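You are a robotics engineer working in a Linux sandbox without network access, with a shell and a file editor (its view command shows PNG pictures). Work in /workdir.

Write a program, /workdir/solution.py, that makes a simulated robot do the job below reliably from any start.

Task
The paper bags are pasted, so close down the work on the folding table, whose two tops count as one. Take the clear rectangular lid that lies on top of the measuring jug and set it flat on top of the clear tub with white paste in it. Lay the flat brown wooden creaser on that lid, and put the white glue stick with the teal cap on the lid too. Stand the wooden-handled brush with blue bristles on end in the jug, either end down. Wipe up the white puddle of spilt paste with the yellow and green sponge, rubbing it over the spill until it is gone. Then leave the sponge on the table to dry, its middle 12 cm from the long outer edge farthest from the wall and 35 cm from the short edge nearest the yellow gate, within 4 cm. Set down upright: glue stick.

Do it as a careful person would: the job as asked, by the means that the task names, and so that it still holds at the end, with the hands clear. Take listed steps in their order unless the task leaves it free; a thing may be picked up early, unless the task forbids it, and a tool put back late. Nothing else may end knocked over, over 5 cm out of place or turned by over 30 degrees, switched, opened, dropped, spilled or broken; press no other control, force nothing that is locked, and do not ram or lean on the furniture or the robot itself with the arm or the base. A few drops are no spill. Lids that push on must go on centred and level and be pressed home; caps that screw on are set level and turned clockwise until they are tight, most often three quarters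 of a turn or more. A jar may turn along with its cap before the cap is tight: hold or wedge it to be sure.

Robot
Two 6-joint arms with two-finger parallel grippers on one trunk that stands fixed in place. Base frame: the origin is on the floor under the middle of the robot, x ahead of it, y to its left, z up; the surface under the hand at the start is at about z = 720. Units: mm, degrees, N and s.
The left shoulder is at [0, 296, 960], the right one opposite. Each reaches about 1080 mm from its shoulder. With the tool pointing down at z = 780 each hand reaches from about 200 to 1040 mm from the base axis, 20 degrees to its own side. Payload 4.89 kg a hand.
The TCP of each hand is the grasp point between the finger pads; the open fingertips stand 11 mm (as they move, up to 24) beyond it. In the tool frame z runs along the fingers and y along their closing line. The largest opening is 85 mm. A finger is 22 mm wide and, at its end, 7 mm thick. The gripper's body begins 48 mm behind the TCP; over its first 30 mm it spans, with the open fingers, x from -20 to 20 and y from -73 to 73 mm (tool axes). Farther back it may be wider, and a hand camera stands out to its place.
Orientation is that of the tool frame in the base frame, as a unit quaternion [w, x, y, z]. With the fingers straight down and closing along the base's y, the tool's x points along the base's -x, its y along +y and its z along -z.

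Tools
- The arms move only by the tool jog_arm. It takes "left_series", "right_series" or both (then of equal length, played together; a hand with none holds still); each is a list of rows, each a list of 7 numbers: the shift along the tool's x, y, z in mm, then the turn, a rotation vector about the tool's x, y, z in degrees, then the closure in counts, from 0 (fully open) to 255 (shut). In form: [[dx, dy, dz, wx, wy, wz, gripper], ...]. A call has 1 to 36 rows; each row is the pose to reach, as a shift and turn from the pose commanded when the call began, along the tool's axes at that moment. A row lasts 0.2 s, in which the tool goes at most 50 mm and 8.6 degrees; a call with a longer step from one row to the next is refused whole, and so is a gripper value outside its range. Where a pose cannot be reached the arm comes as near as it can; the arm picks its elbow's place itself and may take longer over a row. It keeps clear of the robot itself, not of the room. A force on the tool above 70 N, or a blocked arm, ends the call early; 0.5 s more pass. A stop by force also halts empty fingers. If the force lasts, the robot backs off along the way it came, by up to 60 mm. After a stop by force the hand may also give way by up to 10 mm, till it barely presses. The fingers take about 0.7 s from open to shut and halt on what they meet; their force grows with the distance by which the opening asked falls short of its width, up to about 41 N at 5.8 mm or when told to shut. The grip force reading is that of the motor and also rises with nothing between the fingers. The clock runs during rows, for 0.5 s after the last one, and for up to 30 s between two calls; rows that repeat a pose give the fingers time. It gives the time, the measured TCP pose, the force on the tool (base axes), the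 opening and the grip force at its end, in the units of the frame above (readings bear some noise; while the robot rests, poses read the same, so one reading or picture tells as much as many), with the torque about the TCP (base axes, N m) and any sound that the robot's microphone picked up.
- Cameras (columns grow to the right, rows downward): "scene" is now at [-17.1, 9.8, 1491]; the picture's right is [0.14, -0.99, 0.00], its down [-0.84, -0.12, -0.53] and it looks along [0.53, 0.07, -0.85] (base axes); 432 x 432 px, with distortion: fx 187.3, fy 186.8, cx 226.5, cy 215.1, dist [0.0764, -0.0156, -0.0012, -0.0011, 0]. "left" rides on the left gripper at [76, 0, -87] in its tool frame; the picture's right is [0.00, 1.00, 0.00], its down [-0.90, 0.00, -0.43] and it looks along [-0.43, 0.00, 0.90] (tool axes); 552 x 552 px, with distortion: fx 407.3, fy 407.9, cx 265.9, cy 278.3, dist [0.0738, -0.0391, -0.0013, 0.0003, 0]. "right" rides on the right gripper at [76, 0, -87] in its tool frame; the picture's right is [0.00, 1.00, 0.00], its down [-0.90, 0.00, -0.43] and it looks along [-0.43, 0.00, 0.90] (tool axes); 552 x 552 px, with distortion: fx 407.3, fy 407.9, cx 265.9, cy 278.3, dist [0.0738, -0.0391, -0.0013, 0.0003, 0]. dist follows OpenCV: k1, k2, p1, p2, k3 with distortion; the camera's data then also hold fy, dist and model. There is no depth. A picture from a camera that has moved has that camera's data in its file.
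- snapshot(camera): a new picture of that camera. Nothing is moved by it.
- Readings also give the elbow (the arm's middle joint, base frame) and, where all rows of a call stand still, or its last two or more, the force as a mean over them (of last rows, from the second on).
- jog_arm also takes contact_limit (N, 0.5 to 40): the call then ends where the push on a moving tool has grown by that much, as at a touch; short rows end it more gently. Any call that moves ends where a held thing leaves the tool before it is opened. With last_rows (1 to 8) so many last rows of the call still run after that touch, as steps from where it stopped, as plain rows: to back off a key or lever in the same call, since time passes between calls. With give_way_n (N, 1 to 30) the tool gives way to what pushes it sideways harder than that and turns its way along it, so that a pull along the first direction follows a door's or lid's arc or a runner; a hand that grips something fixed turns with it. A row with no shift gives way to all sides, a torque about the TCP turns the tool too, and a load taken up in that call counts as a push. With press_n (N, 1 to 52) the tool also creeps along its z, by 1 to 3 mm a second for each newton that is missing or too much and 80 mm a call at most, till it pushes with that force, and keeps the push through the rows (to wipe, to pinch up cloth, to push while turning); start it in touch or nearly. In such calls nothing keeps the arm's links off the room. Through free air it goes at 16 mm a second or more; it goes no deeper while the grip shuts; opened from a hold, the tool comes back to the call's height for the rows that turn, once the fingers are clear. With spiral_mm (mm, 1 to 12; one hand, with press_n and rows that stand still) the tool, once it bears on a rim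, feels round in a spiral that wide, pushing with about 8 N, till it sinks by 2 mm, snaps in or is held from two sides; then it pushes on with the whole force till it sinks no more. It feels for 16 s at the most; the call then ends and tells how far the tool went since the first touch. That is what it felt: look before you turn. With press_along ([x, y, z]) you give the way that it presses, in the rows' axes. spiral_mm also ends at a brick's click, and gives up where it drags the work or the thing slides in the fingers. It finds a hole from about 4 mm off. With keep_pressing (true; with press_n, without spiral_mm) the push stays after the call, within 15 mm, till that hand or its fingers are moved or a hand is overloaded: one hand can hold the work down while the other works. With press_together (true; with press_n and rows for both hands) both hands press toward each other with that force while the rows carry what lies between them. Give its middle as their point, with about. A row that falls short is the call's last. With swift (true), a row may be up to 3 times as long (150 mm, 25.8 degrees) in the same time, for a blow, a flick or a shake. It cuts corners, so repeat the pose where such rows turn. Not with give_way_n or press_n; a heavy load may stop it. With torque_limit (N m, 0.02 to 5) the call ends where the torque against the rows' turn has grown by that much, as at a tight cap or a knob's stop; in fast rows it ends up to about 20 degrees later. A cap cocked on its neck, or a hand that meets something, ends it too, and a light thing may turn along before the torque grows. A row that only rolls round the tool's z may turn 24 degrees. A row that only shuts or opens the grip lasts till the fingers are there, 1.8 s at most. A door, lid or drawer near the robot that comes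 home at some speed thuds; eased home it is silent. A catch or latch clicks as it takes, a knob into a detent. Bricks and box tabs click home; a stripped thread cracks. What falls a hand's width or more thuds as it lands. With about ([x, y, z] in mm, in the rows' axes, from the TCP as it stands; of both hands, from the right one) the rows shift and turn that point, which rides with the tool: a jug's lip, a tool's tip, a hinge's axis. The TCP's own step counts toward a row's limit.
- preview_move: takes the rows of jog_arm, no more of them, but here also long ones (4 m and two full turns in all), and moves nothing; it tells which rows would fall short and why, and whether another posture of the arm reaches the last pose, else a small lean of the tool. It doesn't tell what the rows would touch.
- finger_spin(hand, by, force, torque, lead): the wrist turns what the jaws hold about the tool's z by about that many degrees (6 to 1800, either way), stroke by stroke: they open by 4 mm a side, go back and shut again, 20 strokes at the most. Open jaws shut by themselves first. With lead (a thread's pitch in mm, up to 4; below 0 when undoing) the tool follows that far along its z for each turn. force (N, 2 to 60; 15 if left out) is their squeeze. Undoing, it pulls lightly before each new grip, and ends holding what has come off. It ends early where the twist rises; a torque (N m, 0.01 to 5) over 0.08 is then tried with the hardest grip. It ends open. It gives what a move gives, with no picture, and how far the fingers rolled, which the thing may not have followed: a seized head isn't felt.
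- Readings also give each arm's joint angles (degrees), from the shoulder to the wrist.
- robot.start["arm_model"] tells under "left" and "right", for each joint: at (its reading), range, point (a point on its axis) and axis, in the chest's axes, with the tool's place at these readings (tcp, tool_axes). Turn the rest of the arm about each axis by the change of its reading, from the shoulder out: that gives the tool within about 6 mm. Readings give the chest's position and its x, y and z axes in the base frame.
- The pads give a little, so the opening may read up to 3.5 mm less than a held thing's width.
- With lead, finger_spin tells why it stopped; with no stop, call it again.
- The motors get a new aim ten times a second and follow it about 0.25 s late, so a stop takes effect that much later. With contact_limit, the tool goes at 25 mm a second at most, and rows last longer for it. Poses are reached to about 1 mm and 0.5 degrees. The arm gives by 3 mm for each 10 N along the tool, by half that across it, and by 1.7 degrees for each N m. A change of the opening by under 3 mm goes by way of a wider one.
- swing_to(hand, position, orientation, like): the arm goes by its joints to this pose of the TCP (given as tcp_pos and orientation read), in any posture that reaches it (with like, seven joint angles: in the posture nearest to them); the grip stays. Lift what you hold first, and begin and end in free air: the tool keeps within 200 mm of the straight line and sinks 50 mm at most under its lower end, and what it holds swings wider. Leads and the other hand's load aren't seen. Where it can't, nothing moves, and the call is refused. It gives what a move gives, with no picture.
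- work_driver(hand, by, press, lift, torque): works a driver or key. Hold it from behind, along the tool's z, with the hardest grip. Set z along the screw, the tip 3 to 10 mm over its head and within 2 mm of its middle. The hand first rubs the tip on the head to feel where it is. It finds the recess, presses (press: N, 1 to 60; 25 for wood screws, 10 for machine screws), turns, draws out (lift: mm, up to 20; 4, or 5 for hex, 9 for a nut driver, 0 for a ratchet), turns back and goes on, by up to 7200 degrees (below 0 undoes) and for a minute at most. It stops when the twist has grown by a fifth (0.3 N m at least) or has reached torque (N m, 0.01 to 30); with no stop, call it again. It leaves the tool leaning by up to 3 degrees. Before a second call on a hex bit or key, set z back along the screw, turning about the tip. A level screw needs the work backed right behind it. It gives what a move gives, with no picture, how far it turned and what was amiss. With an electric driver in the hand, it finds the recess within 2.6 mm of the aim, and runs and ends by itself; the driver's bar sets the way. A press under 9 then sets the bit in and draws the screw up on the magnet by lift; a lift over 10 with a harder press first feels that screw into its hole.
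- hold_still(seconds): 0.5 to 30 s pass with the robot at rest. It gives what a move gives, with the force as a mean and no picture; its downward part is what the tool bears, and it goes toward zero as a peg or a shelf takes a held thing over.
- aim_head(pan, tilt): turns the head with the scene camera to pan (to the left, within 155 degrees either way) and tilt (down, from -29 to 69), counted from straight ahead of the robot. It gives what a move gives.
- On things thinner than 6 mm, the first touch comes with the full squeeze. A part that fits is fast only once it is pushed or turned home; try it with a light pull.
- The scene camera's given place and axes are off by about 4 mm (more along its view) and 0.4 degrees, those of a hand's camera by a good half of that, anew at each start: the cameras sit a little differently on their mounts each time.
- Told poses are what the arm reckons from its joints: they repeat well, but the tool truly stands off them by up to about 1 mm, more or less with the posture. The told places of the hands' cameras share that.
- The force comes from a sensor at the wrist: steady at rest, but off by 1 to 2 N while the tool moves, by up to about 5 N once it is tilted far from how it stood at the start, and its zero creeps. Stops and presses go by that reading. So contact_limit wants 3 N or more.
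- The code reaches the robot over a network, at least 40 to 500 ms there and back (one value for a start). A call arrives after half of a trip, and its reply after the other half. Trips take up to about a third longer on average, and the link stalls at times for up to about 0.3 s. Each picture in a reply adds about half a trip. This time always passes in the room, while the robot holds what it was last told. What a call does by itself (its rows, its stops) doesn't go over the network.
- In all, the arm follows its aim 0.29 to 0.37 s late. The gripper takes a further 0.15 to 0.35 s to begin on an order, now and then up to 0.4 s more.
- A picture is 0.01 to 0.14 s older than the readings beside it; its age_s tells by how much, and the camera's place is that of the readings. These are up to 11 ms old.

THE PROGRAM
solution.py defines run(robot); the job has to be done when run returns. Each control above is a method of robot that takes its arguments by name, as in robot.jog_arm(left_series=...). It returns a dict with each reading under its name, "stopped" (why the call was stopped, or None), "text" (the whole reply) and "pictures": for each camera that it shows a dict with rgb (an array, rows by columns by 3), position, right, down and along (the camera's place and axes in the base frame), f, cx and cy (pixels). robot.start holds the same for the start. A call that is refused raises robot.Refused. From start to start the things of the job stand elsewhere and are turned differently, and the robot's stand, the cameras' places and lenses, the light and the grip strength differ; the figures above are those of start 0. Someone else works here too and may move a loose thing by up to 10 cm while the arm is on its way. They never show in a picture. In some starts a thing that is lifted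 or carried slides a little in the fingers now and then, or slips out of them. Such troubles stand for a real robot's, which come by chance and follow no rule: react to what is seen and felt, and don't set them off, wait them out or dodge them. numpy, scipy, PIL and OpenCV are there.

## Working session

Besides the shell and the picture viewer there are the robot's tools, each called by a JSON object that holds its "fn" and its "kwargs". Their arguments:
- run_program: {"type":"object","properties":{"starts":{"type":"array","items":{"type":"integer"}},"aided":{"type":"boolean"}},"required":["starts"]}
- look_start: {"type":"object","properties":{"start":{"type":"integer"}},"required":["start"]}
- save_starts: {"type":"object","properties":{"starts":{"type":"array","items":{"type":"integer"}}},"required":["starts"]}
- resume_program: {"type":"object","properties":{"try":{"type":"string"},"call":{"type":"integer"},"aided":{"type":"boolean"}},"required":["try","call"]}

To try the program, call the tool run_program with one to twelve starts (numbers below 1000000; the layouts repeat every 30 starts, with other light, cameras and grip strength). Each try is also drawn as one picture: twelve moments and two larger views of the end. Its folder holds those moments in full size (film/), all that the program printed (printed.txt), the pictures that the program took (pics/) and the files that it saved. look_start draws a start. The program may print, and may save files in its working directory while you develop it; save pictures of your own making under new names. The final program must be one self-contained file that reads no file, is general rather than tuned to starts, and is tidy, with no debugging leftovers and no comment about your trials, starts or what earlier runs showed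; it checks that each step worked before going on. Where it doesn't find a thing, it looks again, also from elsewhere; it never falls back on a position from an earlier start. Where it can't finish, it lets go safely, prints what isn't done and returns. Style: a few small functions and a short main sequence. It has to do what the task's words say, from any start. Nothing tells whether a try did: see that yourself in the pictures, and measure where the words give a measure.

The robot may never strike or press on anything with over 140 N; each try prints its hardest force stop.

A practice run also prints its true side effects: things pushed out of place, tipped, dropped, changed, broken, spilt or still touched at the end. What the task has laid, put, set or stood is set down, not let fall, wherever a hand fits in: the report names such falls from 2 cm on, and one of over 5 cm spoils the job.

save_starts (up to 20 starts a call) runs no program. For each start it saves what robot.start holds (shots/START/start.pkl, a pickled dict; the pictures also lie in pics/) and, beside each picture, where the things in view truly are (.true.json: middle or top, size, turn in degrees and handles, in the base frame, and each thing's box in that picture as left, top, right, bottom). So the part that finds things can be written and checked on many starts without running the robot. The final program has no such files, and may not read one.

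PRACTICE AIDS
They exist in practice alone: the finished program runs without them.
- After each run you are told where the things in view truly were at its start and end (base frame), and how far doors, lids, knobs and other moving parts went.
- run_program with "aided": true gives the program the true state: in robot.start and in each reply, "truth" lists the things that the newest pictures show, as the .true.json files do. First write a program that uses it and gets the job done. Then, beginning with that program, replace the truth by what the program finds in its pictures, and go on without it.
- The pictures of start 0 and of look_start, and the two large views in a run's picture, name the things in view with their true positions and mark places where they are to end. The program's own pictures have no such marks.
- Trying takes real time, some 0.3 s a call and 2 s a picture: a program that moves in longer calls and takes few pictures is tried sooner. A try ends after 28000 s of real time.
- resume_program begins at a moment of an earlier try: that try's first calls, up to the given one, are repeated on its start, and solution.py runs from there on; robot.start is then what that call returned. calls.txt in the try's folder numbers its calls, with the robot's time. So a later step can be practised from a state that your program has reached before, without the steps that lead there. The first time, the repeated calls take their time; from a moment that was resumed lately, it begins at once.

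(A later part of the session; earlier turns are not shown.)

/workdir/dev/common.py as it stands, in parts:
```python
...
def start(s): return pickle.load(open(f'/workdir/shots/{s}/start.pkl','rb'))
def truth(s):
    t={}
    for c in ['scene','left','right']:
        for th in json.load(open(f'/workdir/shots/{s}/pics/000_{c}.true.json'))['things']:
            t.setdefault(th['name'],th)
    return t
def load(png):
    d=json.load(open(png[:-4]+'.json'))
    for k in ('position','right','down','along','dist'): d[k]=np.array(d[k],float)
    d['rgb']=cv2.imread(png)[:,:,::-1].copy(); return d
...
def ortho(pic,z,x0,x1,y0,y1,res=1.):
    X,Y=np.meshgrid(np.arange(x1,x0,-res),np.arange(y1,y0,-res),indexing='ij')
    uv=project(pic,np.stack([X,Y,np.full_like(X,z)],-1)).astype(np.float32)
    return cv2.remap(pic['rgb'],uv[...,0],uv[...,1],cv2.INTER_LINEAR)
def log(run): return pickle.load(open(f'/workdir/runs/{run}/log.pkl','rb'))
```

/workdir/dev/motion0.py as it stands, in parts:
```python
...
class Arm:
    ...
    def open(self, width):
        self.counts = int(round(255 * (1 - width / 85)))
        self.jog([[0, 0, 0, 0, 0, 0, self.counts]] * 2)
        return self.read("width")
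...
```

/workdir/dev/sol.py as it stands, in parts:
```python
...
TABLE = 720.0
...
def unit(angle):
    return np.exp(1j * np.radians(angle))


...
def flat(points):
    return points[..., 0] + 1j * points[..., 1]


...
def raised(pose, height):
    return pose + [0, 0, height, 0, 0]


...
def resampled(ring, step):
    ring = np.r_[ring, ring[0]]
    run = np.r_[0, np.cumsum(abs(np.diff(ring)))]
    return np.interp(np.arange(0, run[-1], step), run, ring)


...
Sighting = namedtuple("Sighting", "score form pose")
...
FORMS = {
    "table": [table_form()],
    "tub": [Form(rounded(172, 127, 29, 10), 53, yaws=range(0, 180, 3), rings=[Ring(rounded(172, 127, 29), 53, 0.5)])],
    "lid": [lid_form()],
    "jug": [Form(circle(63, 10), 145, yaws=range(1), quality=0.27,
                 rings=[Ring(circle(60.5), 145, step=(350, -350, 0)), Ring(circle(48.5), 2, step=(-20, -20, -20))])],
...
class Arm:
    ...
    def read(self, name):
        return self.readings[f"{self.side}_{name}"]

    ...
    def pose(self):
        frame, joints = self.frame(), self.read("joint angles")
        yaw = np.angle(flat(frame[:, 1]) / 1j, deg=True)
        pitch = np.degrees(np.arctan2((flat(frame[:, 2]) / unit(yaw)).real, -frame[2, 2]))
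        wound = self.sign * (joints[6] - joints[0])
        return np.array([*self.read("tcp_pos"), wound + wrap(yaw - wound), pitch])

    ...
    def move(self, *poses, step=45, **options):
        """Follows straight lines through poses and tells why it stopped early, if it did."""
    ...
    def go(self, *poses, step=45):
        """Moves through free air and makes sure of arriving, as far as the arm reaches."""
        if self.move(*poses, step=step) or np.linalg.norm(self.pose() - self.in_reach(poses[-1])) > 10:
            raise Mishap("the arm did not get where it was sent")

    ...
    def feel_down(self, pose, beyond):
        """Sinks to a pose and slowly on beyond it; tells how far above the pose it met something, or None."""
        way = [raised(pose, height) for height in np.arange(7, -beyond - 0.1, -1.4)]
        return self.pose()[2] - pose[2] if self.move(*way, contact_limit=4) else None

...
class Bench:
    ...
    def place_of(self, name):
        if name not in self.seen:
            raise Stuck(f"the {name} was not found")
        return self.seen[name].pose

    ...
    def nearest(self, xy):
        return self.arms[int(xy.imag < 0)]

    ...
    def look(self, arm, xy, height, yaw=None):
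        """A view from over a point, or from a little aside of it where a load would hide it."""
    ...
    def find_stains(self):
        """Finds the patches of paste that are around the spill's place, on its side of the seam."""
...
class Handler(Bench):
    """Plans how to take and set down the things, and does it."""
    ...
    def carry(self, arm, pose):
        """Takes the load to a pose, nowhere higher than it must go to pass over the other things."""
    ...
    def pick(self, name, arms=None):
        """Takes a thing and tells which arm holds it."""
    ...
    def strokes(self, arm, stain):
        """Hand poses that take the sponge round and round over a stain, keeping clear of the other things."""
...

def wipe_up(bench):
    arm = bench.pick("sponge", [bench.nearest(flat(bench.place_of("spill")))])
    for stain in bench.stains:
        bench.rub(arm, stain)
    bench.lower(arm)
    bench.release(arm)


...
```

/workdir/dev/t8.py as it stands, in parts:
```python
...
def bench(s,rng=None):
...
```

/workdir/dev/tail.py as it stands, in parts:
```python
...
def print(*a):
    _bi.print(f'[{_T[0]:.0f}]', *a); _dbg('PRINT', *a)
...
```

View /workdir/dev/a.png

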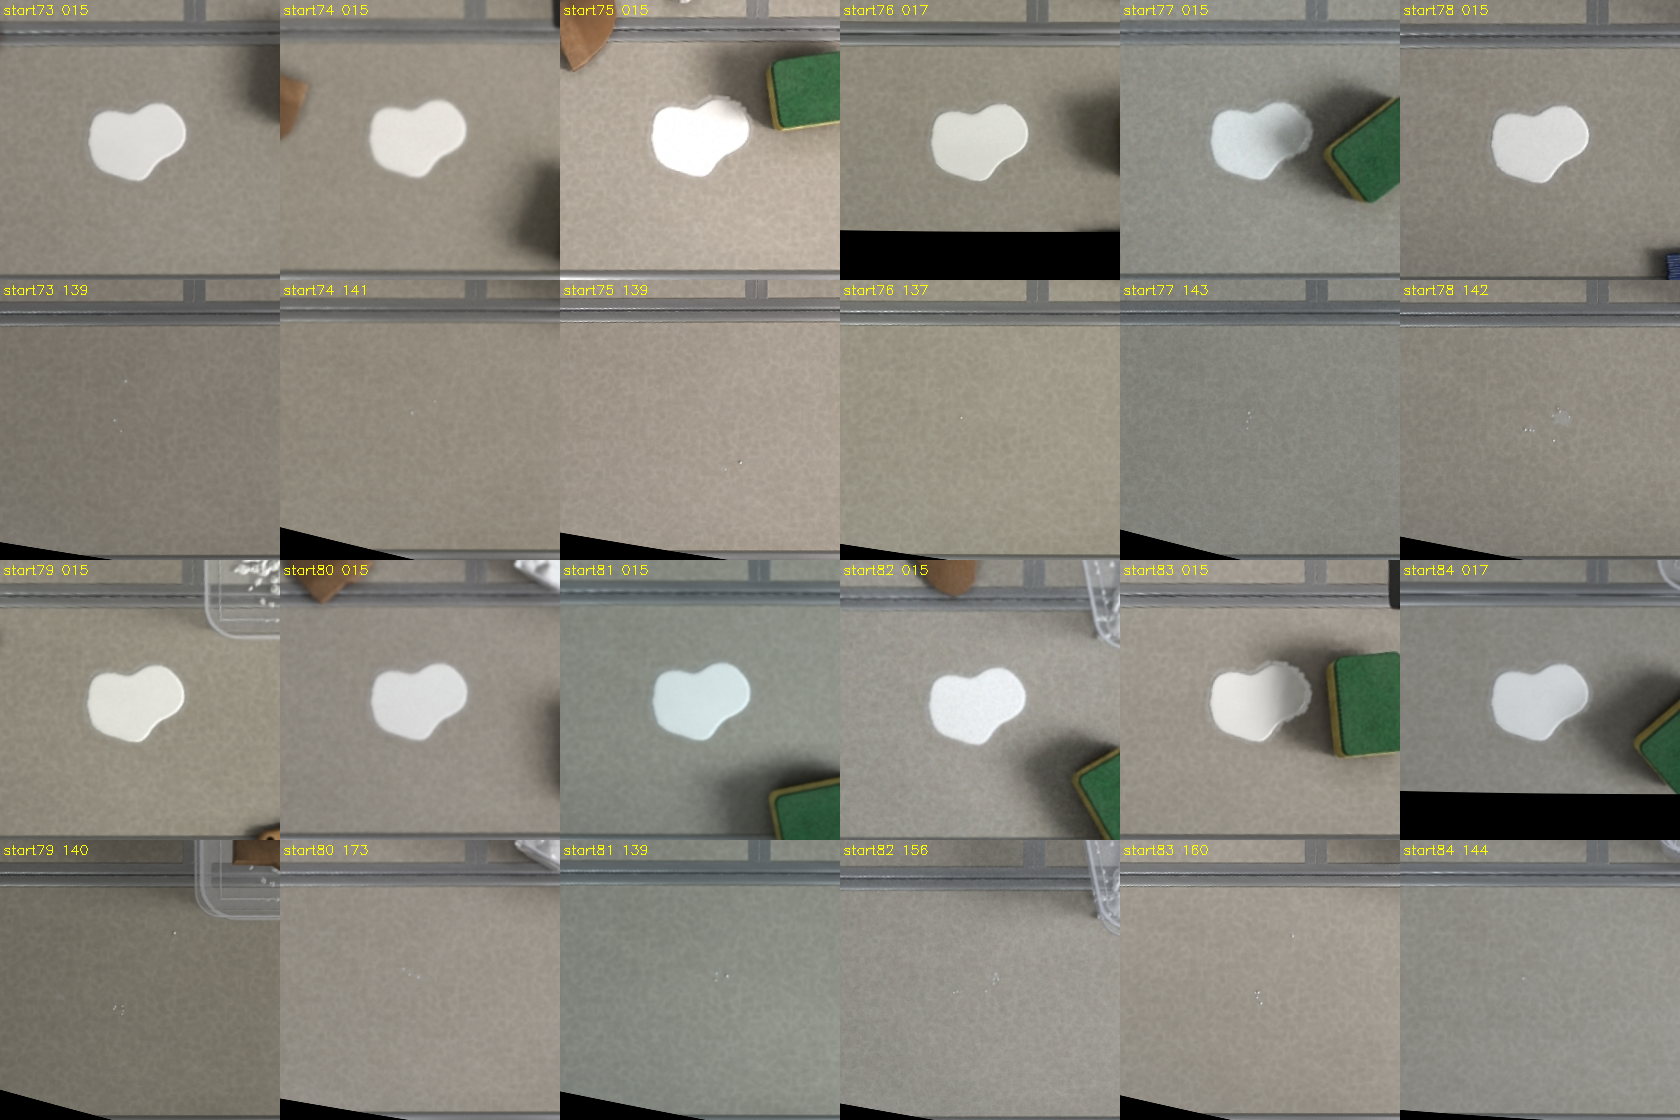

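View /workdir/runs/034_start80/film.png

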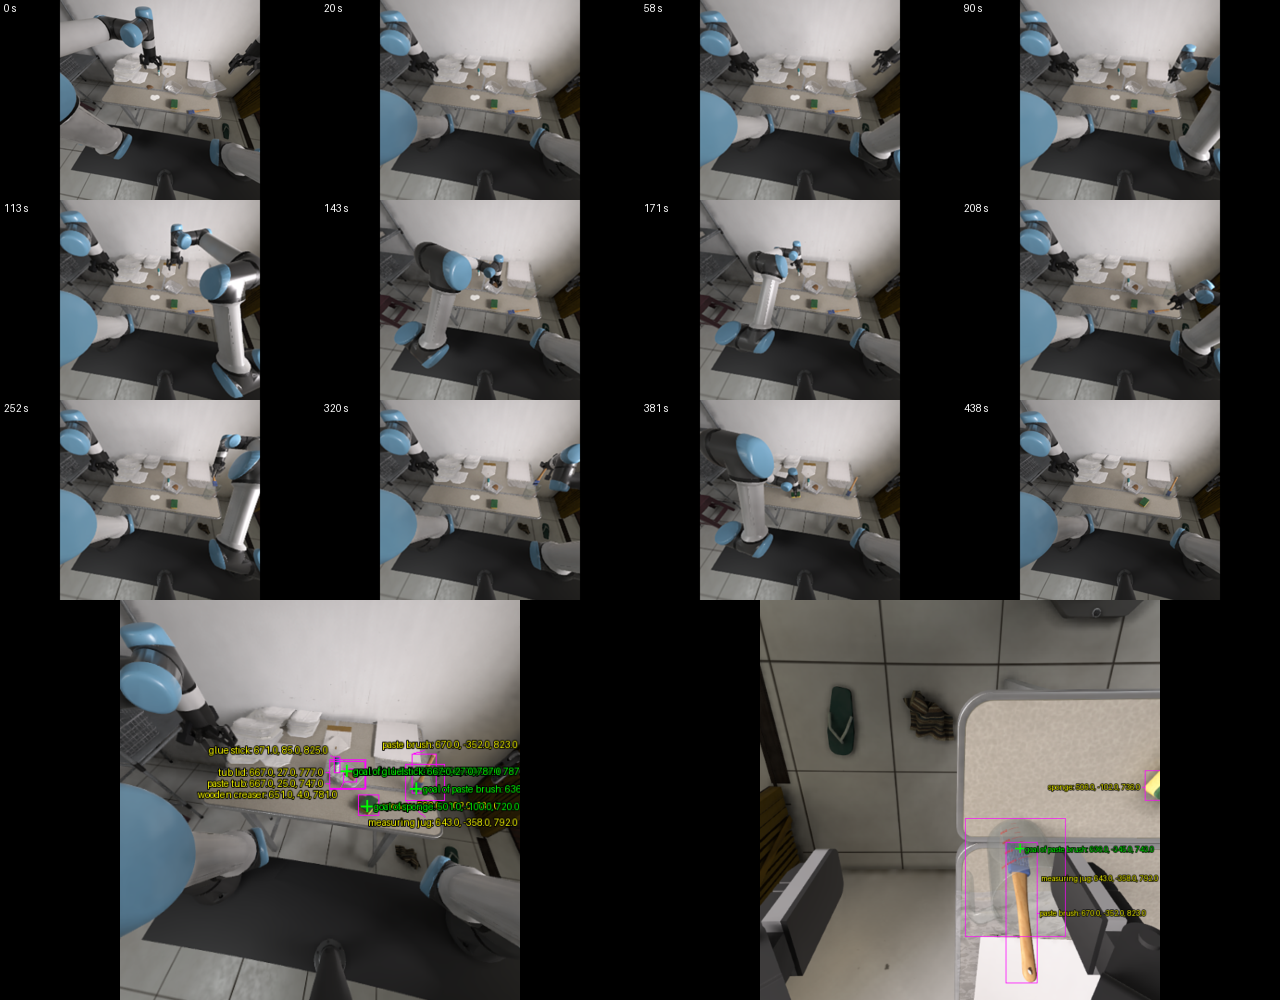

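```bash
cd /workdir/dev; cat > t38.py <<'E'
from common import *
import sys,glob,json
from sol import flat
ims=[]
for run,n in [a.split(':') for a in sys.argv[1:]]:
    c=flat(np.array(truth(int(run.split("start")[1])%30)["folding table"]["top"]))-282+56j
    f=glob.glob(f'../runs/{run}/pics/{n}_*.json'); f=[x for x in f if 'true' not in x][0]
    p={k:(np.array(v,float) if isinstance(v,list) else v) for k,v in json.load(open(f)).items()}
    p['rgb']=cv2.imread(f[:-4]+'png')[:,:,::-1].copy()
    im=ortho(p,720,c.real-70,c.real+70,c.imag-70,c.imag+70,0.25)[:,:,::-1].copy()
    print(im.shape)
    ims.append(cv2.resize(im,(560,560),interpolation=cv2.INTER_CUBIC))
cv2.imwrite('a.png',np.hstack(ims))
E
python t38.py 034_start78:142 034_start83:160 034_start79:140; grep -n "press_n" ../runs/034_start78/calls.txt | cut -c1-300 | head; sed -n 1,5p ../runs/034_start78/calls.txt | cut -c1-300
```

```text
(560, 560, 3)
(560, 560, 3)
(560, 560, 3)
1 3.1 s jog_arm
2 5.5 s jog_arm
3 6.0 s snapshot
4 8.7 s jog_arm
5 9.1 s snapshot
```

View /workdir/dev/a.png

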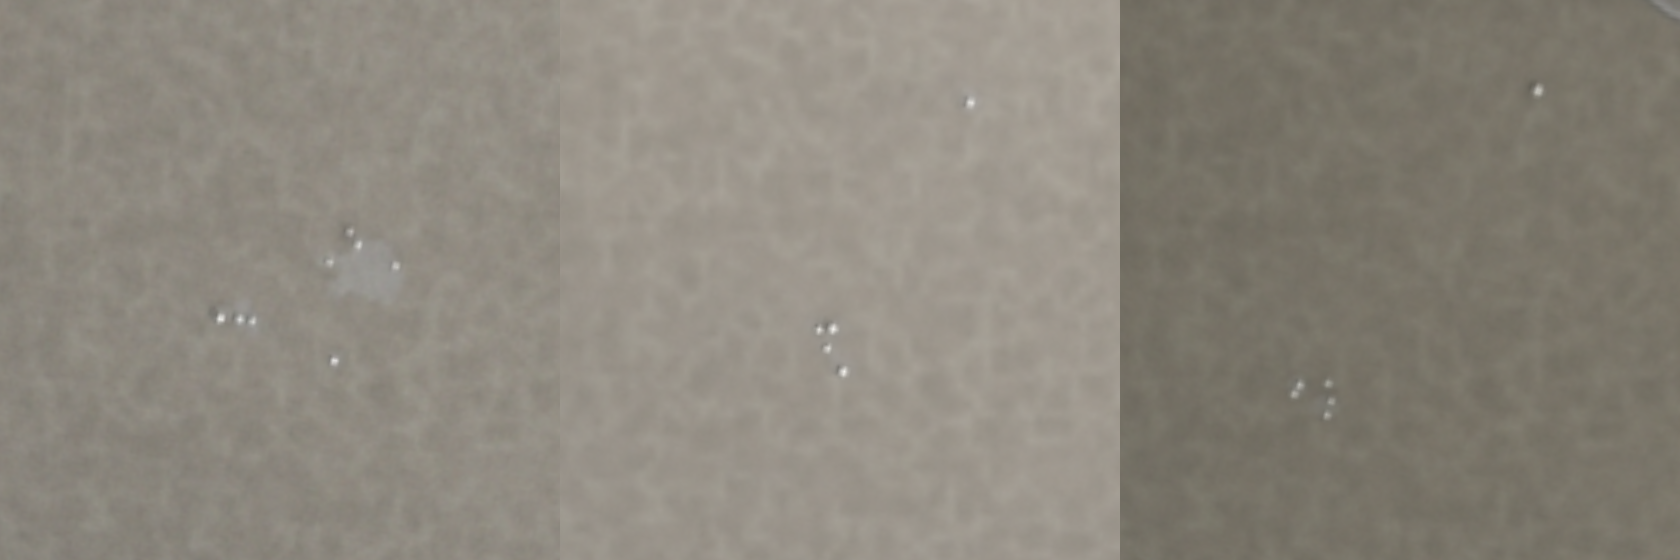

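```bash
cd /workdir/dev; cat mkscreen.py; cat exp_wipe.py | head -80; cat tail.py; tail -30 ../runs/034_start78/calls.txt
```

```text
"""Lid step (or others) only, stock taken from the truth; no injected faults unless given."""
from t8 import *
import sys
plan=[]
for s in range(30):
    b=bench(s); t=truth(s)
    plan.append(({m:t[m]['centre'] for m in ('tub lid','paste tub','measuring jug','sponge','paste brush')},{n:np.round(x.pose,1).tolist() for n,x in b.seen.items()},np.round(b.paper[::6]).tolist()))
src=''.join(open(f'/workdir/dev/{n}.py').read() for n in ('sol','tail'))+f'_PLAN = {plan!r}\n'+'''
def run(robot):
    tr = {x['name']: x['centre'] for x in robot.start['truth'] if 'centre' in x}
    _, poses, paper = min(_PLAN, key=lambda p: sum(np.linalg.norm(np.subtract(c, tr[m])) for m, c in p[0].items() if m in tr))
    b = Handler(robot); b.paper = np.array(paper)
    b.seen = {n: Sighting(1, FORMS[n][0], np.array(p)) for n, p in poses.items()}
    for a in b.arms: a.camera_shift += 1e-6
    lg = b.let_go
    def let_go():
        had = [a.load.name for a in b.arms if a.load]; lg()
        if had:
            arm = b.arm; b.look(arm, flat(b.place_of(had[0])), TABLE + 400)
            tr = [(x['centre'], x.get('yaw'), x.get('tilt')) for x in robot.snapshot(camera=arm.side).get('truth', []) if x['name'] in ('tub lid', 'paste brush')[had[0] == 'brush':][:1]]
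            print('lost at', _r(b.place_of(had[0])), 'truth', tr)
    b.let_go = let_go
    try: print('done', [ensure(b, s) for s in (%s,)])
    except Exception: print(_tb.format_exc()[-900:])
    finally:
        if b.misses: _pk.dump(_LOG, open('log.pkl', 'wb'))
''' % sys.argv[1]
open('/workdir/solution.py','w').write(src)

def _run(robot):
    b = Handler(robot); b.take_stock() if False else None
    T = {t['name']: t for t in robot.start['truth']}
    tb = flat(np.array(T['folding table']['top']))
    b.seen['table'] = Sighting(1, FORMS['table'][0], pose_at(tb - 302 - 450j, 720))
    t = T['paste tub']; b.seen['tub'] = Sighting(1, FORMS['tub'][0], pose_at(flat(np.array(t['centre'])), 720, t['yaw']))
    b.seen['sponge'] = Sighting(1, FORMS['sponge'][0], pose_at(flat(np.array(T['sponge']['centre'])), 720))
    c = tb - 282 + 56j
    k = {385: 0, 623: 1, 582: 2, 490: 3, 674: 4, 592: 5, 587: 6, 507: 7}[int(T['sponge']['centre'][0])]
    print('strategy', k)
    arm = b.pick('sponge', [b.arms[0]])
    z = arm.load.source[2]
    def spiral(r, turns, n=24):
        u = np.linspace(0, 1, turns * n); return r * u * unit(360 * turns * u)
    def saw(r, n): return np.array([r * (i + 1) / n * (-1) ** i for i in range(n)])
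    def even(p, step):
        run = np.r_[0, np.cumsum(abs(np.diff(p)))]; return np.interp(np.arange(0, run[-1], step), run, p)
    zig = np.array([-20 - 60j, -20 + 60j, 20 + 60j, 20 - 60j, 20 + 60j, -20 + 60j, -20 - 60j])
    yaw, path, step, press = [
        (-90, np.r_[spiral(35, 4), spiral(35, 2)[::-1]], 16, 6),
        (-90, np.r_[spiral(35, 4), spiral(35, 2)[::-1]], 7, 6),
        (-90, np.r_[0, saw(40, 12), 0], 10, 6),
        (0, zig, 5, 6),
        (0, zig, 16, 14),
        (-90, np.r_[spiral(35, 4), spiral(35, 2)[::-1]], 16, 14),
        (0, zig, 16, 2),
        (-90, np.r_[spiral(20, 5), spiral(20, 2)[::-1]], 8, 3)][k]
    for rnd in range(2):
        way = [pose_at(c + p, z, yaw) for p in even(path, step)]
        b.carry(arm, raised(way[0], 20)); arm.feel_down(way[0], 12)
        level = arm.pose()[2] - z
        arm.move(*[raised(p, level) for p in way], step=17, press_n=press)
        arm.go(raised(arm.pose(), 60), pose_at(c + 150, 1050, 0, 0)); arm.view()


# ---- practice logging only ----
import pickle as _pk, time as _tm, traceback as _tb, builtins as _bi
_LOG, _T = [], [0.0]
def _dbg(*a):
    with open('debug.txt', 'a') as f: _bi.print(f'[{_T[0]:.0f}]', *a, file=f)
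def print(*a):
    _bi.print(f'[{_T[0]:.0f}]', *a); _dbg('PRINT', *a)
def _r(x): return np.round(x, 1).tolist()
_jog = Arm.jog
def _jog2(self, rows, **o):
    st = _jog(self, rows, **o); _T[0] = self.readings['time']; _N[0] += 1
    _dbg(f'    #{_N[0]} {self.side[0]} {len(rows)} rows {o or ""} ->', _r(self.pose()), 'F', self.read('force'), 'w', self.read('width'), self.read('grip_force'), (st or '')[:110], self.readings.pop('sound', '') or '')
    return st
Arm.jog = _jog2
_N = [0]
_View = View.__init__
def _view2(self, pic, screens, shift):
    _View(self, pic, screens, shift); _N[0] += 1
    who = [f.name for f in _tb.extract_stack()[:-2] if f.name not in ('<lambda>', '<listcomp>')][-3:]
    arm = _tb.sys._getframe(1).f_locals['self']
    _LOG.append(dict(tag=f'{_T[0]:.0f}s ' + '/'.join(who[-2:]), side=arm.side, pose=arm.pose(), width=arm.read('width'), pic=pic, screens=screens, shift=shift))
    _dbg(f'  PIC {len(_LOG) - 1} #{_N[0]}', '/'.join(who))
View.__init__ = _view2
def _wrapm(cls, name, say):
    f = getattr(cls, name)
    def g(self, *a, **k):
        out = f(self, *a, **k); _dbg(name, say(self, out, *a, **k)); return out
    setattr(cls, name, g)
_wrapm(Bench, 'spot', lambda b, out, n, *a: f"{n} " + (f"form{FORMS[n].index(b.seen[n].form)} score {b.seen[n].score:.2f} {_r(b.seen[n].pose)}" if out else 'NONE'))
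def _st(b, out, n, view):
    _, form, pose = b.seen[n]; y = np.array([pose[3]])
    fs = list(match_rings(view, form, pose[2], flat(pose), 9, y, 0.0) if form.rings else match_blobs(view, form, pose[2], y, 0.01))
    return f"{n} {out} " + str([(round(float(s.score), 2), round(float(abs(flat(s.pose - pose))), 1)) for s in sorted(fs, key=lambda s: -s.score)[:2]])
_wrapm(Bench, 'still_there', _st)
_wrapm(Bench, 'find_stains', lambda b, out, *a: str([(len(p), complex(np.round(p.mean()))) for p in b.stains]))
_wrapm(Bench, 'true_camera', lambda b, out, arm, n: str(_r(arm.camera_shift)))
_wrapm(Bench, 'take_stock', lambda b, out: f"missing {FORMS.keys() - b.seen.keys()} spill {b.seen.get('spill', (0, 0, 0))[::2]}")
_wrapm(Handler, 'plan_grip', lambda b, p, n, *a: f"{n} {p.arm.side} cost {p.cost:.0f} {_r(p.pose)} gaps {np.round(b.gaps(b.obstacles(n), p.pose, p.load.form.opening))} w{p.load.form.width:.0f}")
_wrapm(Arm, 'feel_down', lambda a, out, *k: out if out is None else round(out, 1))
_run = run
def run(robot):
    t0 = _tm.process_time()
    try:
        _run(robot)
    except Exception:
        print(_tb.format_exc()[-900:])
    finally:
        _dbg('cpu', round(_tm.process_time() - t0)); _pk.dump(_LOG, open('log.pkl', 'wb'))
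_wrapm(Bench, 'leaning_lid', lambda b, out: out if out is None else _r(out))
_wrapm(Handler, 'way_out', lambda b, out, n: f'{n} {np.round(out)}')
94 263.6 s jog_arm
95 264.1 s snapshot
96 267.5 s jog_arm
97 267.9 s snapshot
98 271.2 s jog_arm
99 271.6 s snapshot
100 275.9 s jog_arm
101 277.9 s jog_arm
102 283.8 s jog_arm
103 286.8 s jog_arm
104 295.1 s jog_arm
105 303.4 s jog_arm
106 309.4 s jog_arm
107 314.9 s jog_arm
108 318.3 s jog_arm
109 320.4 s jog_arm
110 322.2 s jog_arm
111 325.9 s jog_arm
112 326.3 s snapshot
113 329.9 s jog_arm
114 330.4 s snapshot
115 333.3 s jog_arm
116 333.7 s snapshot
117 335.3 s snapshot
118 340.5 s jog_arm
119 342.9 s jog_arm
120 343.4 s snapshot
121 346.2 s jog_arm
122 346.7 s snapshot
123 349.4 s jog_arm
```

```bash
cd /workdir; cmp solution.py dev/sol.py && echo "solution = sol.py"; cmp dev/sol.py dev/sol_v10.py && echo "sol = v10"; ls runs | tail -15; sed -n 98,112p runs/034_start78/calls.txt; ls runs/034_start78; cat dev/mk.sh; sed -n 1,40p dev/t8.py
```

```text
solution = sol.py
sol = v10
033_start1041
033_start1042
033_start1043
034_start73
034_start74
034_start75
034_start76
034_start77
034_start78
034_start79
034_start80
034_start81
034_start82
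034_start83
034_start84
98 271.2 s jog_arm
99 271.6 s snapshot
100 275.9 s jog_arm
101 277.9 s jog_arm
102 283.8 s jog_arm
103 286.8 s jog_arm
104 295.1 s jog_arm
105 303.4 s jog_arm
106 309.4 s jog_arm
107 314.9 s jog_arm
108 318.3 s jog_arm
109 320.4 s jog_arm
110 322.2 s jog_arm
111 325.9 s jog_arm
112 326.3 s snapshot
calls.txt
film
film.png
pics
printed.txt
solution.py
cd /workdir && cat dev/sol.py dev/tail.py > solution.py && python -c "import solution"
from t7 import *
import sys,time
b0=Handler(Rb(start(0))); views=[ev(e) for e in log('008_start0')[:5]]
b0.spot('table',views[1:2]); b0.spot('tub',views[3:4])
b0.spot_white(views)
tb0=np.array(truth(0)['folding table']['top'])
def bench(s,rng=None):
    t=truth(s); b=Handler(Rb(start(s))); tb=np.array(t['folding table']['top'])
    b.seen['table']=Sighting(1,FORMS['table'][0],pose_at(flat(tb)-302-450j,720))
    b.paper=b0.paper+tb-tb0; sp=flat(b0.place_of('spill')[:3]+tb-tb0); b.seen['spill']=Sighting(1,FORMS['spill'][0],pose_at(sp,720)); b.stains=[sp+(lambda g:g[(g.real/38)**2+(g.imag/48)**2<1])(grid(0,60))]
    for n,m in N.items():
        c=flat(np.array(t[m]['centre'])); y=t[m].get('yaw',0)
        if n=='creaser': c+=(3.3+1.4j)*unit(y); y+=35.5
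        if n=='brush': y+=180
        if n=='sponge':
            k=flat(np.array(t[m]['corners'])); y=np.angle(max(k[1]-k[0],k[2]-k[1],key=abs),deg=True)
        b.seen[n]=Sighting(1,FORMS[n][0],pose_at(c,865 if n=='lid' else 720,y))
    b.seen['jug']=Sighting(1,FORMS['jug'][0],pose_at(flat(b.seen['lid'].pose),720))
    return b
def sim(b,names=('lid','creaser','glue stick','brush','sponge'),verbose=True):
    out=[]
    for n in names:
        if (w:=b.way_out(n)): out.append(f'SLIDE {n} {np.round(w)}'); b.seen[n]=b.seen[n]._replace(pose=b.seen[n].pose+pose_at(w,0))
        try: p=b.plan_grip(n,b.arms if n!='sponge' else b.arms[:1])
        except Stuck as e: out.append(f'{n} STUCK'); continue
        ld=p.load; f=ld.form; cl=b.obstacles(n); r=b.plan_release(p.arm,ld,cl)
        g=b.gaps(cl,p.pose,f.opening); g2=b.gaps(cl,r.pose,f.opening); b.arm=p.arm
        x=''
        if n=='sponge': x=f' strokes {len(b.strokes.__func__(b,type("A",(),dict(load=ld,slack=p.arm.slack,azimuth=p.arm.azimuth)),b.stains[0]))}'
        out.append(f"{n[:3]} {p.arm.side[0]} c{p.cost:.0f} y{p.pose[3]:.0f}>{r.pose[3]:.0f} p{p.pose[4]:.0f} w{f.width:.0f} g{min(99,g[:-1].min()):.0f}/{min(99,g[-1]):.0f}>{min(99,g2[:-1].min()):.0f} s{min(99,p.arm.slack(p.pose)):.0f}>{min(99,p.arm.slack(r.pose)):.0f}"+x)
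        b.seen[n]=Sighting(1,f,held(r.pose,ld.grip))
        if n!='sponge' and f.goal.host=='table': out[-1]='ASIDE '+out[-1]; b.seen[n]=Sighting(1,FORMS[n][-1],b.seen[n].pose); continue
        if n=='glue stick': out[-1]+=f" d{abs(flat(b.seen[n].pose-b.seen['creaser'].pose)):.0f}"
        if n=='brush': b.seen[n]=Sighting(1,Form(circle(70,10),210),pose_at(flat(b.seen['jug'].pose),720))
    return out
if __name__=='__main__':
  for s in range(30):
    t0=time.time(); print(s,' | '.join(o.ljust(44) for o in sim(bench(s))),f'{time.time()-t0:.1f}s')
```

```bash
cd /workdir/dev; cat > mkwipe.py <<'E'
"""Wipe-only practice build (aided); a variant for each layout."""
from t8 import *
import sys
plan=[]
for s in range(30):
    b=bench(s); t=truth(s)
    plan.append(({m:t[m]['centre'] for m in ('tub lid','paste tub','measuring jug','sponge','paste brush')},{n:np.round(x.pose,1).tolist() for n,x in b.seen.items()},np.round(b.paper[::6]).tolist(),s))
src=''.join(open(f'/workdir/dev/{n}.py').read() for n in ('sol','tail'))+f'_PLAN = {plan!r}\n'+'''
def run(robot):
    tr = {x['name']: x['centre'] for x in robot.start['truth'] if 'centre' in x}
    _, poses, paper, s = min(_PLAN, key=lambda p: sum(np.linalg.norm(np.subtract(c, tr[m])) for m, c in p[0].items() if m in tr))
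    b = Handler(robot); b.paper = np.array(paper)
    b.seen = {n: Sighting(1, FORMS[n][0], np.array(p)) for n, p in poses.items()}
    knots, radii, step, press, rounds = %s[s]
    def sp(radius):
        turns = np.linspace(0, knots[-1], 50 * int(knots[-1]))
        return resampled(radius * np.interp(turns, knots, radii) * unit(360 * turns), step)
    globals()['spiral'] = sp
    try:
        b.find_stains(); stain = max(b.stains, key=len)
        arm = b.pick('sponge', [b.arms[0]])
        for r in range(rounds):
            way = b.strokes(arm, stain)
            b.carry(arm, raised(way[0], 20)); arm.feel_down(way[0], 12)
            level = arm.pose()[2] - way[0][2]; t0 = _T[0]
            arm.move(*[raised(pose, level) for pose in way], step=step + 2, press_n=press)
            print(s, 'rubbed', len(way), round(_T[0] - t0), 's')
            arm.go(raised(arm.pose(), 40), step=20)
            b.look(arm, stain.mean(), TABLE)
    except Exception: print(_tb.format_exc()[-900:])
    finally: _pk.dump(_LOG, open('log.pkl', 'wb'))
''' % sys.argv[1]
open('/workdir/solution.py','w').write(src)
E
python mkwipe.py "{18:([0,4,6],[0,1,0],7,5,3), 19:([0,4,6],[0,1,0],7,5,3), 23:([0,4,8,12],[0,1,1,0],7,5,2), 17:([0,4,6],[0,1,0],7,10,2), 21:([0,4,6],[0,1,0],4,5,2), 22:([0,4,6,8,10],[0,1,0.3,1,0],7,5,2)}" && cd .. && python -c "import solution"
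```

```text
(no output)
```

{"fn": "run_program", "kwargs": {"starts": [18,19,23,17,21,22], "aided": true}}

```text
start 18: the program ran to its end; ended at 128 s after 33 calls; force stops 0; side effects: sponge is still touched; picture: runs/035_start18/film.png
truly, at the start (base frame, mm): tub lid middle [494.0, -374.0, 868.0], turned -160.0 degrees; paste tub middle [642.0, -14.0, 747.0], turned 101.0 degrees; wooden creaser middle [710.0, 227.0, 724.0], turned 122.0 degrees; glue stick middle [670.0, 343.0, 768.0], turned 167.0 degrees; paste brush middle [357.0, -19.0, 726.0], turned 93.0 degrees; measuring jug middle [480.0, -379.0, 792.0], turned -160.0 degrees; sponge middle [462.0, -62.0, 736.0]; folding table top [761.0, 150.0, 720.0], turned -90.0 degrees
truly, at the end (base frame, mm): tub lid middle [494.0, -374.0, 868.0], turned -160.0 degrees; paste tub middle [642.0, -14.0, 747.0], turned 101.0 degrees; wooden creaser middle [710.0, 227.0, 724.0], turned 122.0 degrees; glue stick middle [670.0, 343.0, 768.0], turned 167.0 degrees; paste brush middle [357.0, -19.0, 726.0], turned 93.0 degrees; measuring jug middle [480.0, -379.0, 792.0], turned -160.0 degrees; sponge middle [543.0, 286.0, 954.0]; folding table top [761.0, 150.0, 720.0], turned -90.0 degrees; single paper bag middle [750.0, 474.0, 721.0]
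[47] 18 rubbed 96 22 s
[84] 18 rubbed 96 22 s
[122] 18 rubbed 96 22 s

start 19: the program ran to its end; ended at 127 s after 33 calls; force stops 0; side effects: sponge is still touched; picture: runs/035_start19/film.png
truly, at the start (base frame, mm): tub lid middle [651.0, -345.0, 868.0], turned -99.0 degrees; paste tub middle [647.0, 17.0, 747.0], turned 90.0 degrees; wooden creaser middle [582.0, 336.0, 724.0], turned 7.0 degrees; glue stick middle [961.0, 264.0, 768.0], turned -71.0 degrees; paste brush middle [414.0, -67.0, 726.0], turned -77.0 degrees; measuring jug middle [649.0, -360.0, 792.0], turned -99.0 degrees; sponge middle [581.0, -139.0, 736.0]; folding table top [811.0, 100.0, 720.0], turned -90.0 degrees
truly, at the end (base frame, mm): tub lid middle [651.0, -345.0, 868.0], turned -99.0 degrees; paste tub middle [647.0, 17.0, 747.0], turned 90.0 degrees; wooden creaser middle [582.0, 336.0, 724.0], turned 7.0 degrees; paste brush middle [414.0, -67.0, 726.0], turned -77.0 degrees; measuring jug middle [649.0, -360.0, 792.0], turned -99.0 degrees; sponge middle [597.0, 232.0, 954.0]; folding table top [811.0, 100.0, 720.0], turned -90.0 degrees; single paper bag middle [800.0, 424.0, 721.0]
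[49] 19 rubbed 90 22 s
[85] 19 rubbed 90 22 s
[122] 19 rubbed 90 22 s

start 23: the program ran to its end; ended at 158 s after 35 calls; force stops 0; side effects: sponge is still touched; picture: runs/035_start23/film.png
truly, at the start (base frame, mm): tub lid middle [681.0, -366.0, 868.0], turned 123.0 degrees; paste tub middle [725.0, -82.0, 747.0], turned 164.0 degrees; wooden creaser middle [970.0, 248.0, 724.0], turned -103.0 degrees; glue stick middle [700.0, 344.0, 768.0], turned -138.0 degrees; paste brush middle [509.0, -308.0, 726.0], turned -92.0 degrees; measuring jug middle [673.0, -354.0, 792.0], turned 123.0 degrees; sponge middle [572.0, 54.0, 736.0]; folding table top [861.0, 100.0, 720.0], turned -90.0 degrees
truly, at the end (base frame, mm): tub lid middle [681.0, -366.0, 868.0], turned 123.0 degrees; paste tub middle [725.0, -82.0, 747.0], turned 164.0 degrees; wooden creaser middle [970.0, 248.0, 724.0], turned -103.0 degrees; glue stick middle [700.0, 344.0, 768.0], turned -138.0 degrees; paste brush middle [509.0, -308.0, 726.0], turned -92.0 degrees; measuring jug middle [673.0, -354.0, 792.0], turned 123.0 degrees; sponge middle [645.0, 242.0, 954.0]; folding table top [861.0, 100.0, 720.0], turned -90.0 degrees; single paper bag middle [850.0, 424.0, 721.0]
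[80] 23 rubbed 253 56 s
[152] 23 rubbed 253 56 s

start 17: the program ran to its end; ended at 95 s after 25 calls; force stops 0; side effects: sponge is still touched; picture: runs/035_start17/film.png
truly, at the start (base frame, mm): tub lid middle [528.0, -370.0, 868.0], turned -165.0 degrees; paste tub middle [767.0, -9.0, 747.0], turned -103.0 degrees; wooden creaser middle [877.0, 228.0, 724.0], turned -80.0 degrees; glue stick middle [961.0, 261.0, 768.0], turned -85.0 degrees; paste brush middle [463.0, -174.0, 726.0], turned -95.0 degrees; measuring jug middle [514.0, -374.0, 792.0], turned -165.0 degrees; sponge middle [518.0, 40.0, 736.0]; folding table top [811.0, 100.0, 720.0], turned -90.0 degrees
truly, at the end (base frame, mm): tub lid middle [528.0, -370.0, 868.0], turned -165.0 degrees; paste tub middle [767.0, -9.0, 747.0], turned -103.0 degrees; wooden creaser middle [877.0, 228.0, 724.0], turned -80.0 degrees; glue stick middle [961.0, 261.0, 768.0], turned -85.0 degrees; paste brush middle [463.0, -174.0, 726.0], turned -95.0 degrees; measuring jug middle [514.0, -374.0, 792.0], turned -165.0 degrees; sponge middle [599.0, 243.0, 965.0]; folding table top [811.0, 100.0, 720.0], turned -90.0 degrees; single paper bag middle [800.0, 424.0, 721.0]
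[49] 17 rubbed 96 22 s
[89] 17 rubbed 96 22 s

start 21: the program ran to its end; ended at 118 s after 29 calls; force stops 0; side effects: sponge is still touched; picture: runs/035_start21/film.png
truly, at the start (base frame, mm): tub lid middle [542.0, -351.0, 868.0], turned 76.0 degrees; paste tub middle [689.0, -29.0, 747.0], turned -97.0 degrees; wooden creaser middle [833.0, 290.0, 724.0], turned -129.0 degrees; glue stick middle [624.0, 385.0, 768.0], turned -73.0 degrees; paste brush middle [370.0, -291.0, 726.0], turned 70.0 degrees; measuring jug middle [545.0, -337.0, 792.0], turned 76.0 degrees; sponge middle [366.0, 89.0, 736.0]; folding table top [761.0, 150.0, 720.0], turned -90.0 degrees
truly, at the end (base frame, mm): tub lid middle [542.0, -351.0, 868.0], turned 76.0 degrees; paste tub middle [689.0, -29.0, 747.0], turned -97.0 degrees; wooden creaser middle [833.0, 290.0, 724.0], turned -129.0 degrees; glue stick middle [624.0, 385.0, 768.0], turned -73.0 degrees; paste brush middle [370.0, -291.0, 726.0], turned 70.0 degrees; measuring jug middle [545.0, -337.0, 792.0], turned 76.0 degrees; sponge middle [545.0, 293.0, 954.0]; folding table top [761.0, 150.0, 720.0], turned -90.0 degrees; single paper bag middle [750.0, 474.0, 721.0]
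[60] 21 rubbed 167 37 s
[112] 21 rubbed 167 37 s

start 22: the program ran to its end; ended at 8 s after 5 calls; force stops 0; side effects: sponge was laid on the spill, not wiped over it; picture: runs/035_start22/film.png
truly, at the start (base frame, mm): tub lid middle [543.0, -356.0, 868.0], turned -92.0 degrees; paste tub middle [668.0, 52.0, 747.0], turned 11.0 degrees; wooden creaser middle [683.0, 240.0, 724.0], turned 141.0 degrees; glue stick middle [760.0, 327.0, 768.0], turned 98.0 degrees; paste brush middle [533.0, -143.0, 726.0], turned -32.0 degrees; measuring jug middle [543.0, -371.0, 792.0], turned -92.0 degrees; sponge middle [432.0, 64.0, 736.0]; folding table top [811.0, 150.0, 720.0], turned -90.0 degrees
truly, at the end (base frame, mm): tub lid middle [543.0, -356.0, 868.0], turned -92.0 degrees; paste tub middle [668.0, 52.0, 747.0], turned 11.0 degrees; wooden creaser middle [683.0, 240.0, 724.0], turned 141.0 degrees; glue stick middle [760.0, 327.0, 768.0], turned 98.0 degrees; paste brush middle [533.0, -143.0, 726.0], turned -32.0 degrees; measuring jug middle [543.0, -371.0, 792.0], turned -92.0 degrees; sponge middle [432.0, 64.0, 736.0]; folding table top [811.0, 150.0, 720.0], turned -90.0 degrees
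[8] Traceback (most recent call last):
  File "solution.py", line 1234, in run
    arm = b.pick('sponge', [b.arms[0]])
  File "solution.py", line 960, in pick
    _, arm, load, pose = self.approach(name, hover)
                         ~~~~~~~~~~~~~^^^^^^^^^^^^^
  File "solution.py", line 890, in approach
    plan = come_near()
  File "solution.py", line 950, in hover
    plan = self.plan_grip(name, arms or self.arms)
  File "solution.py", line 1196, in g
    out = f(self, *a, **k); _dbg(name, say(self, out, *a, **k)); return out
  File "solution.py", line 871, in plan_grip
    raise Stuck(f"no hand can take the {name} to its place")
<run_path>.Stuck: no hand can take the sponge to its place
```

```bash
cd /workdir/dev; cat > t39.py <<'E'
from common import *
import sys,pickle
from sol import flat
rows=[]
for run in sys.argv[1:]:
    c=flat(np.array(truth(int(run.split("start")[1])%30)["folding table"]["top"]))-282+56j
    L=pickle.load(open(f'../runs/{run}/log.pkl','rb'))
    ims=[]
    for e in [e for e in L if e['pose'][2]>950 and e['width']<70][-3:]:
        im=ortho(e['pic'],720,c.real-90,c.real+90,c.imag-90,c.imag+90,0.55)[:,:,::-1].copy()
        cv2.putText(im,run[4:]+' '+e['tag'][:5],(3,14),0,0.45,(0,255,255),1); ims.append(im)
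    while len(ims)<3: ims.append(np.zeros_like(ims[0]))
    rows.append(np.vstack(ims))
cv2.imwrite('a.png',np.hstack(rows))
E
python t39.py 035_start18 035_start19 035_start23 035_start17 035_start21
```

```text
(no output)
```

View /workdir/dev/a.png

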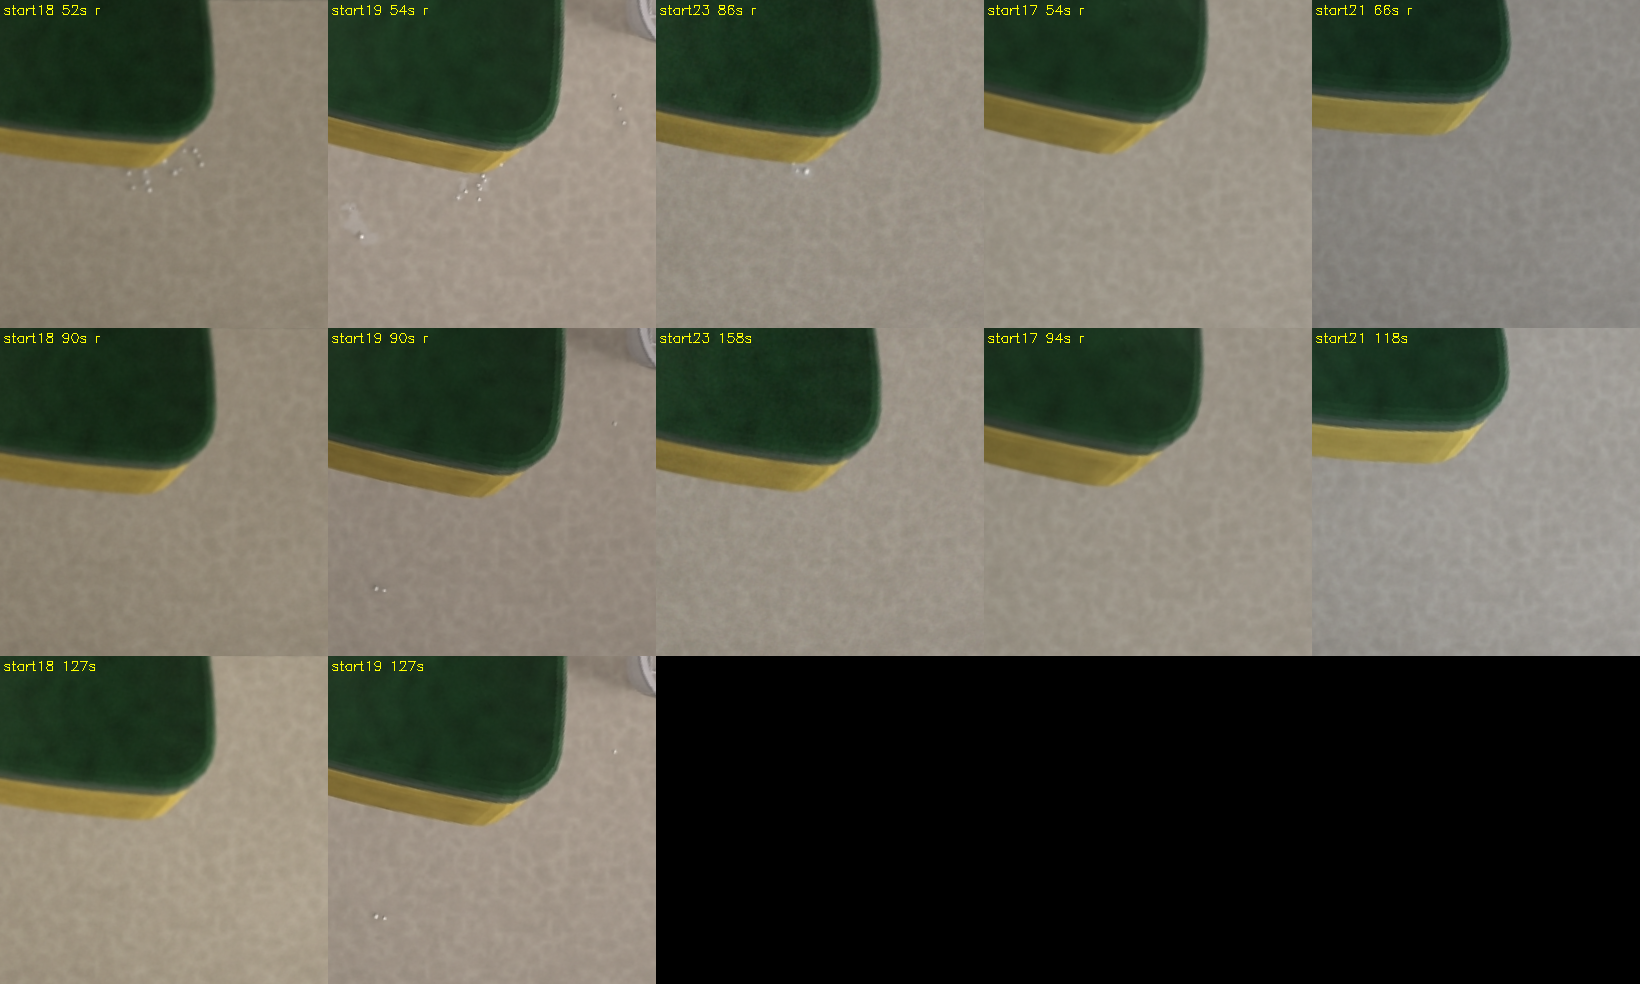

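```bash
cd /workdir; python - <<'E'
p='dev/sol.py'; s=open(p).read()
old='''def wipe_up(bench):
    arm = bench.pick("sponge", [bench.nearest(flat(bench.place_of("spill")))])
    for stain in bench.stains:
'''
new='''def wipe_up(bench):
    """Goes over each stain twice: first for the bulk of the paste, then for the film under it."""
    arm = bench.pick("sponge", [bench.nearest(flat(bench.place_of("spill")))])
    for stain in 2 * bench.stains:
'''
assert s.count(old)==1
open(p,'w').write(s.replace(old,new))
E
cp dev/sol.py dev/sol_v11.py; cp dev/sol.py solution.py; python -c "import solution"; diff dev/sol_v10.py solution.py
```

```text
1118a1119
>     """Goes over each stain twice: first for the bulk of the paste, then for the film under it."""
1120c1121
<     for stain in bench.stains:
---
>     for stain in 2 * bench.stains:
```

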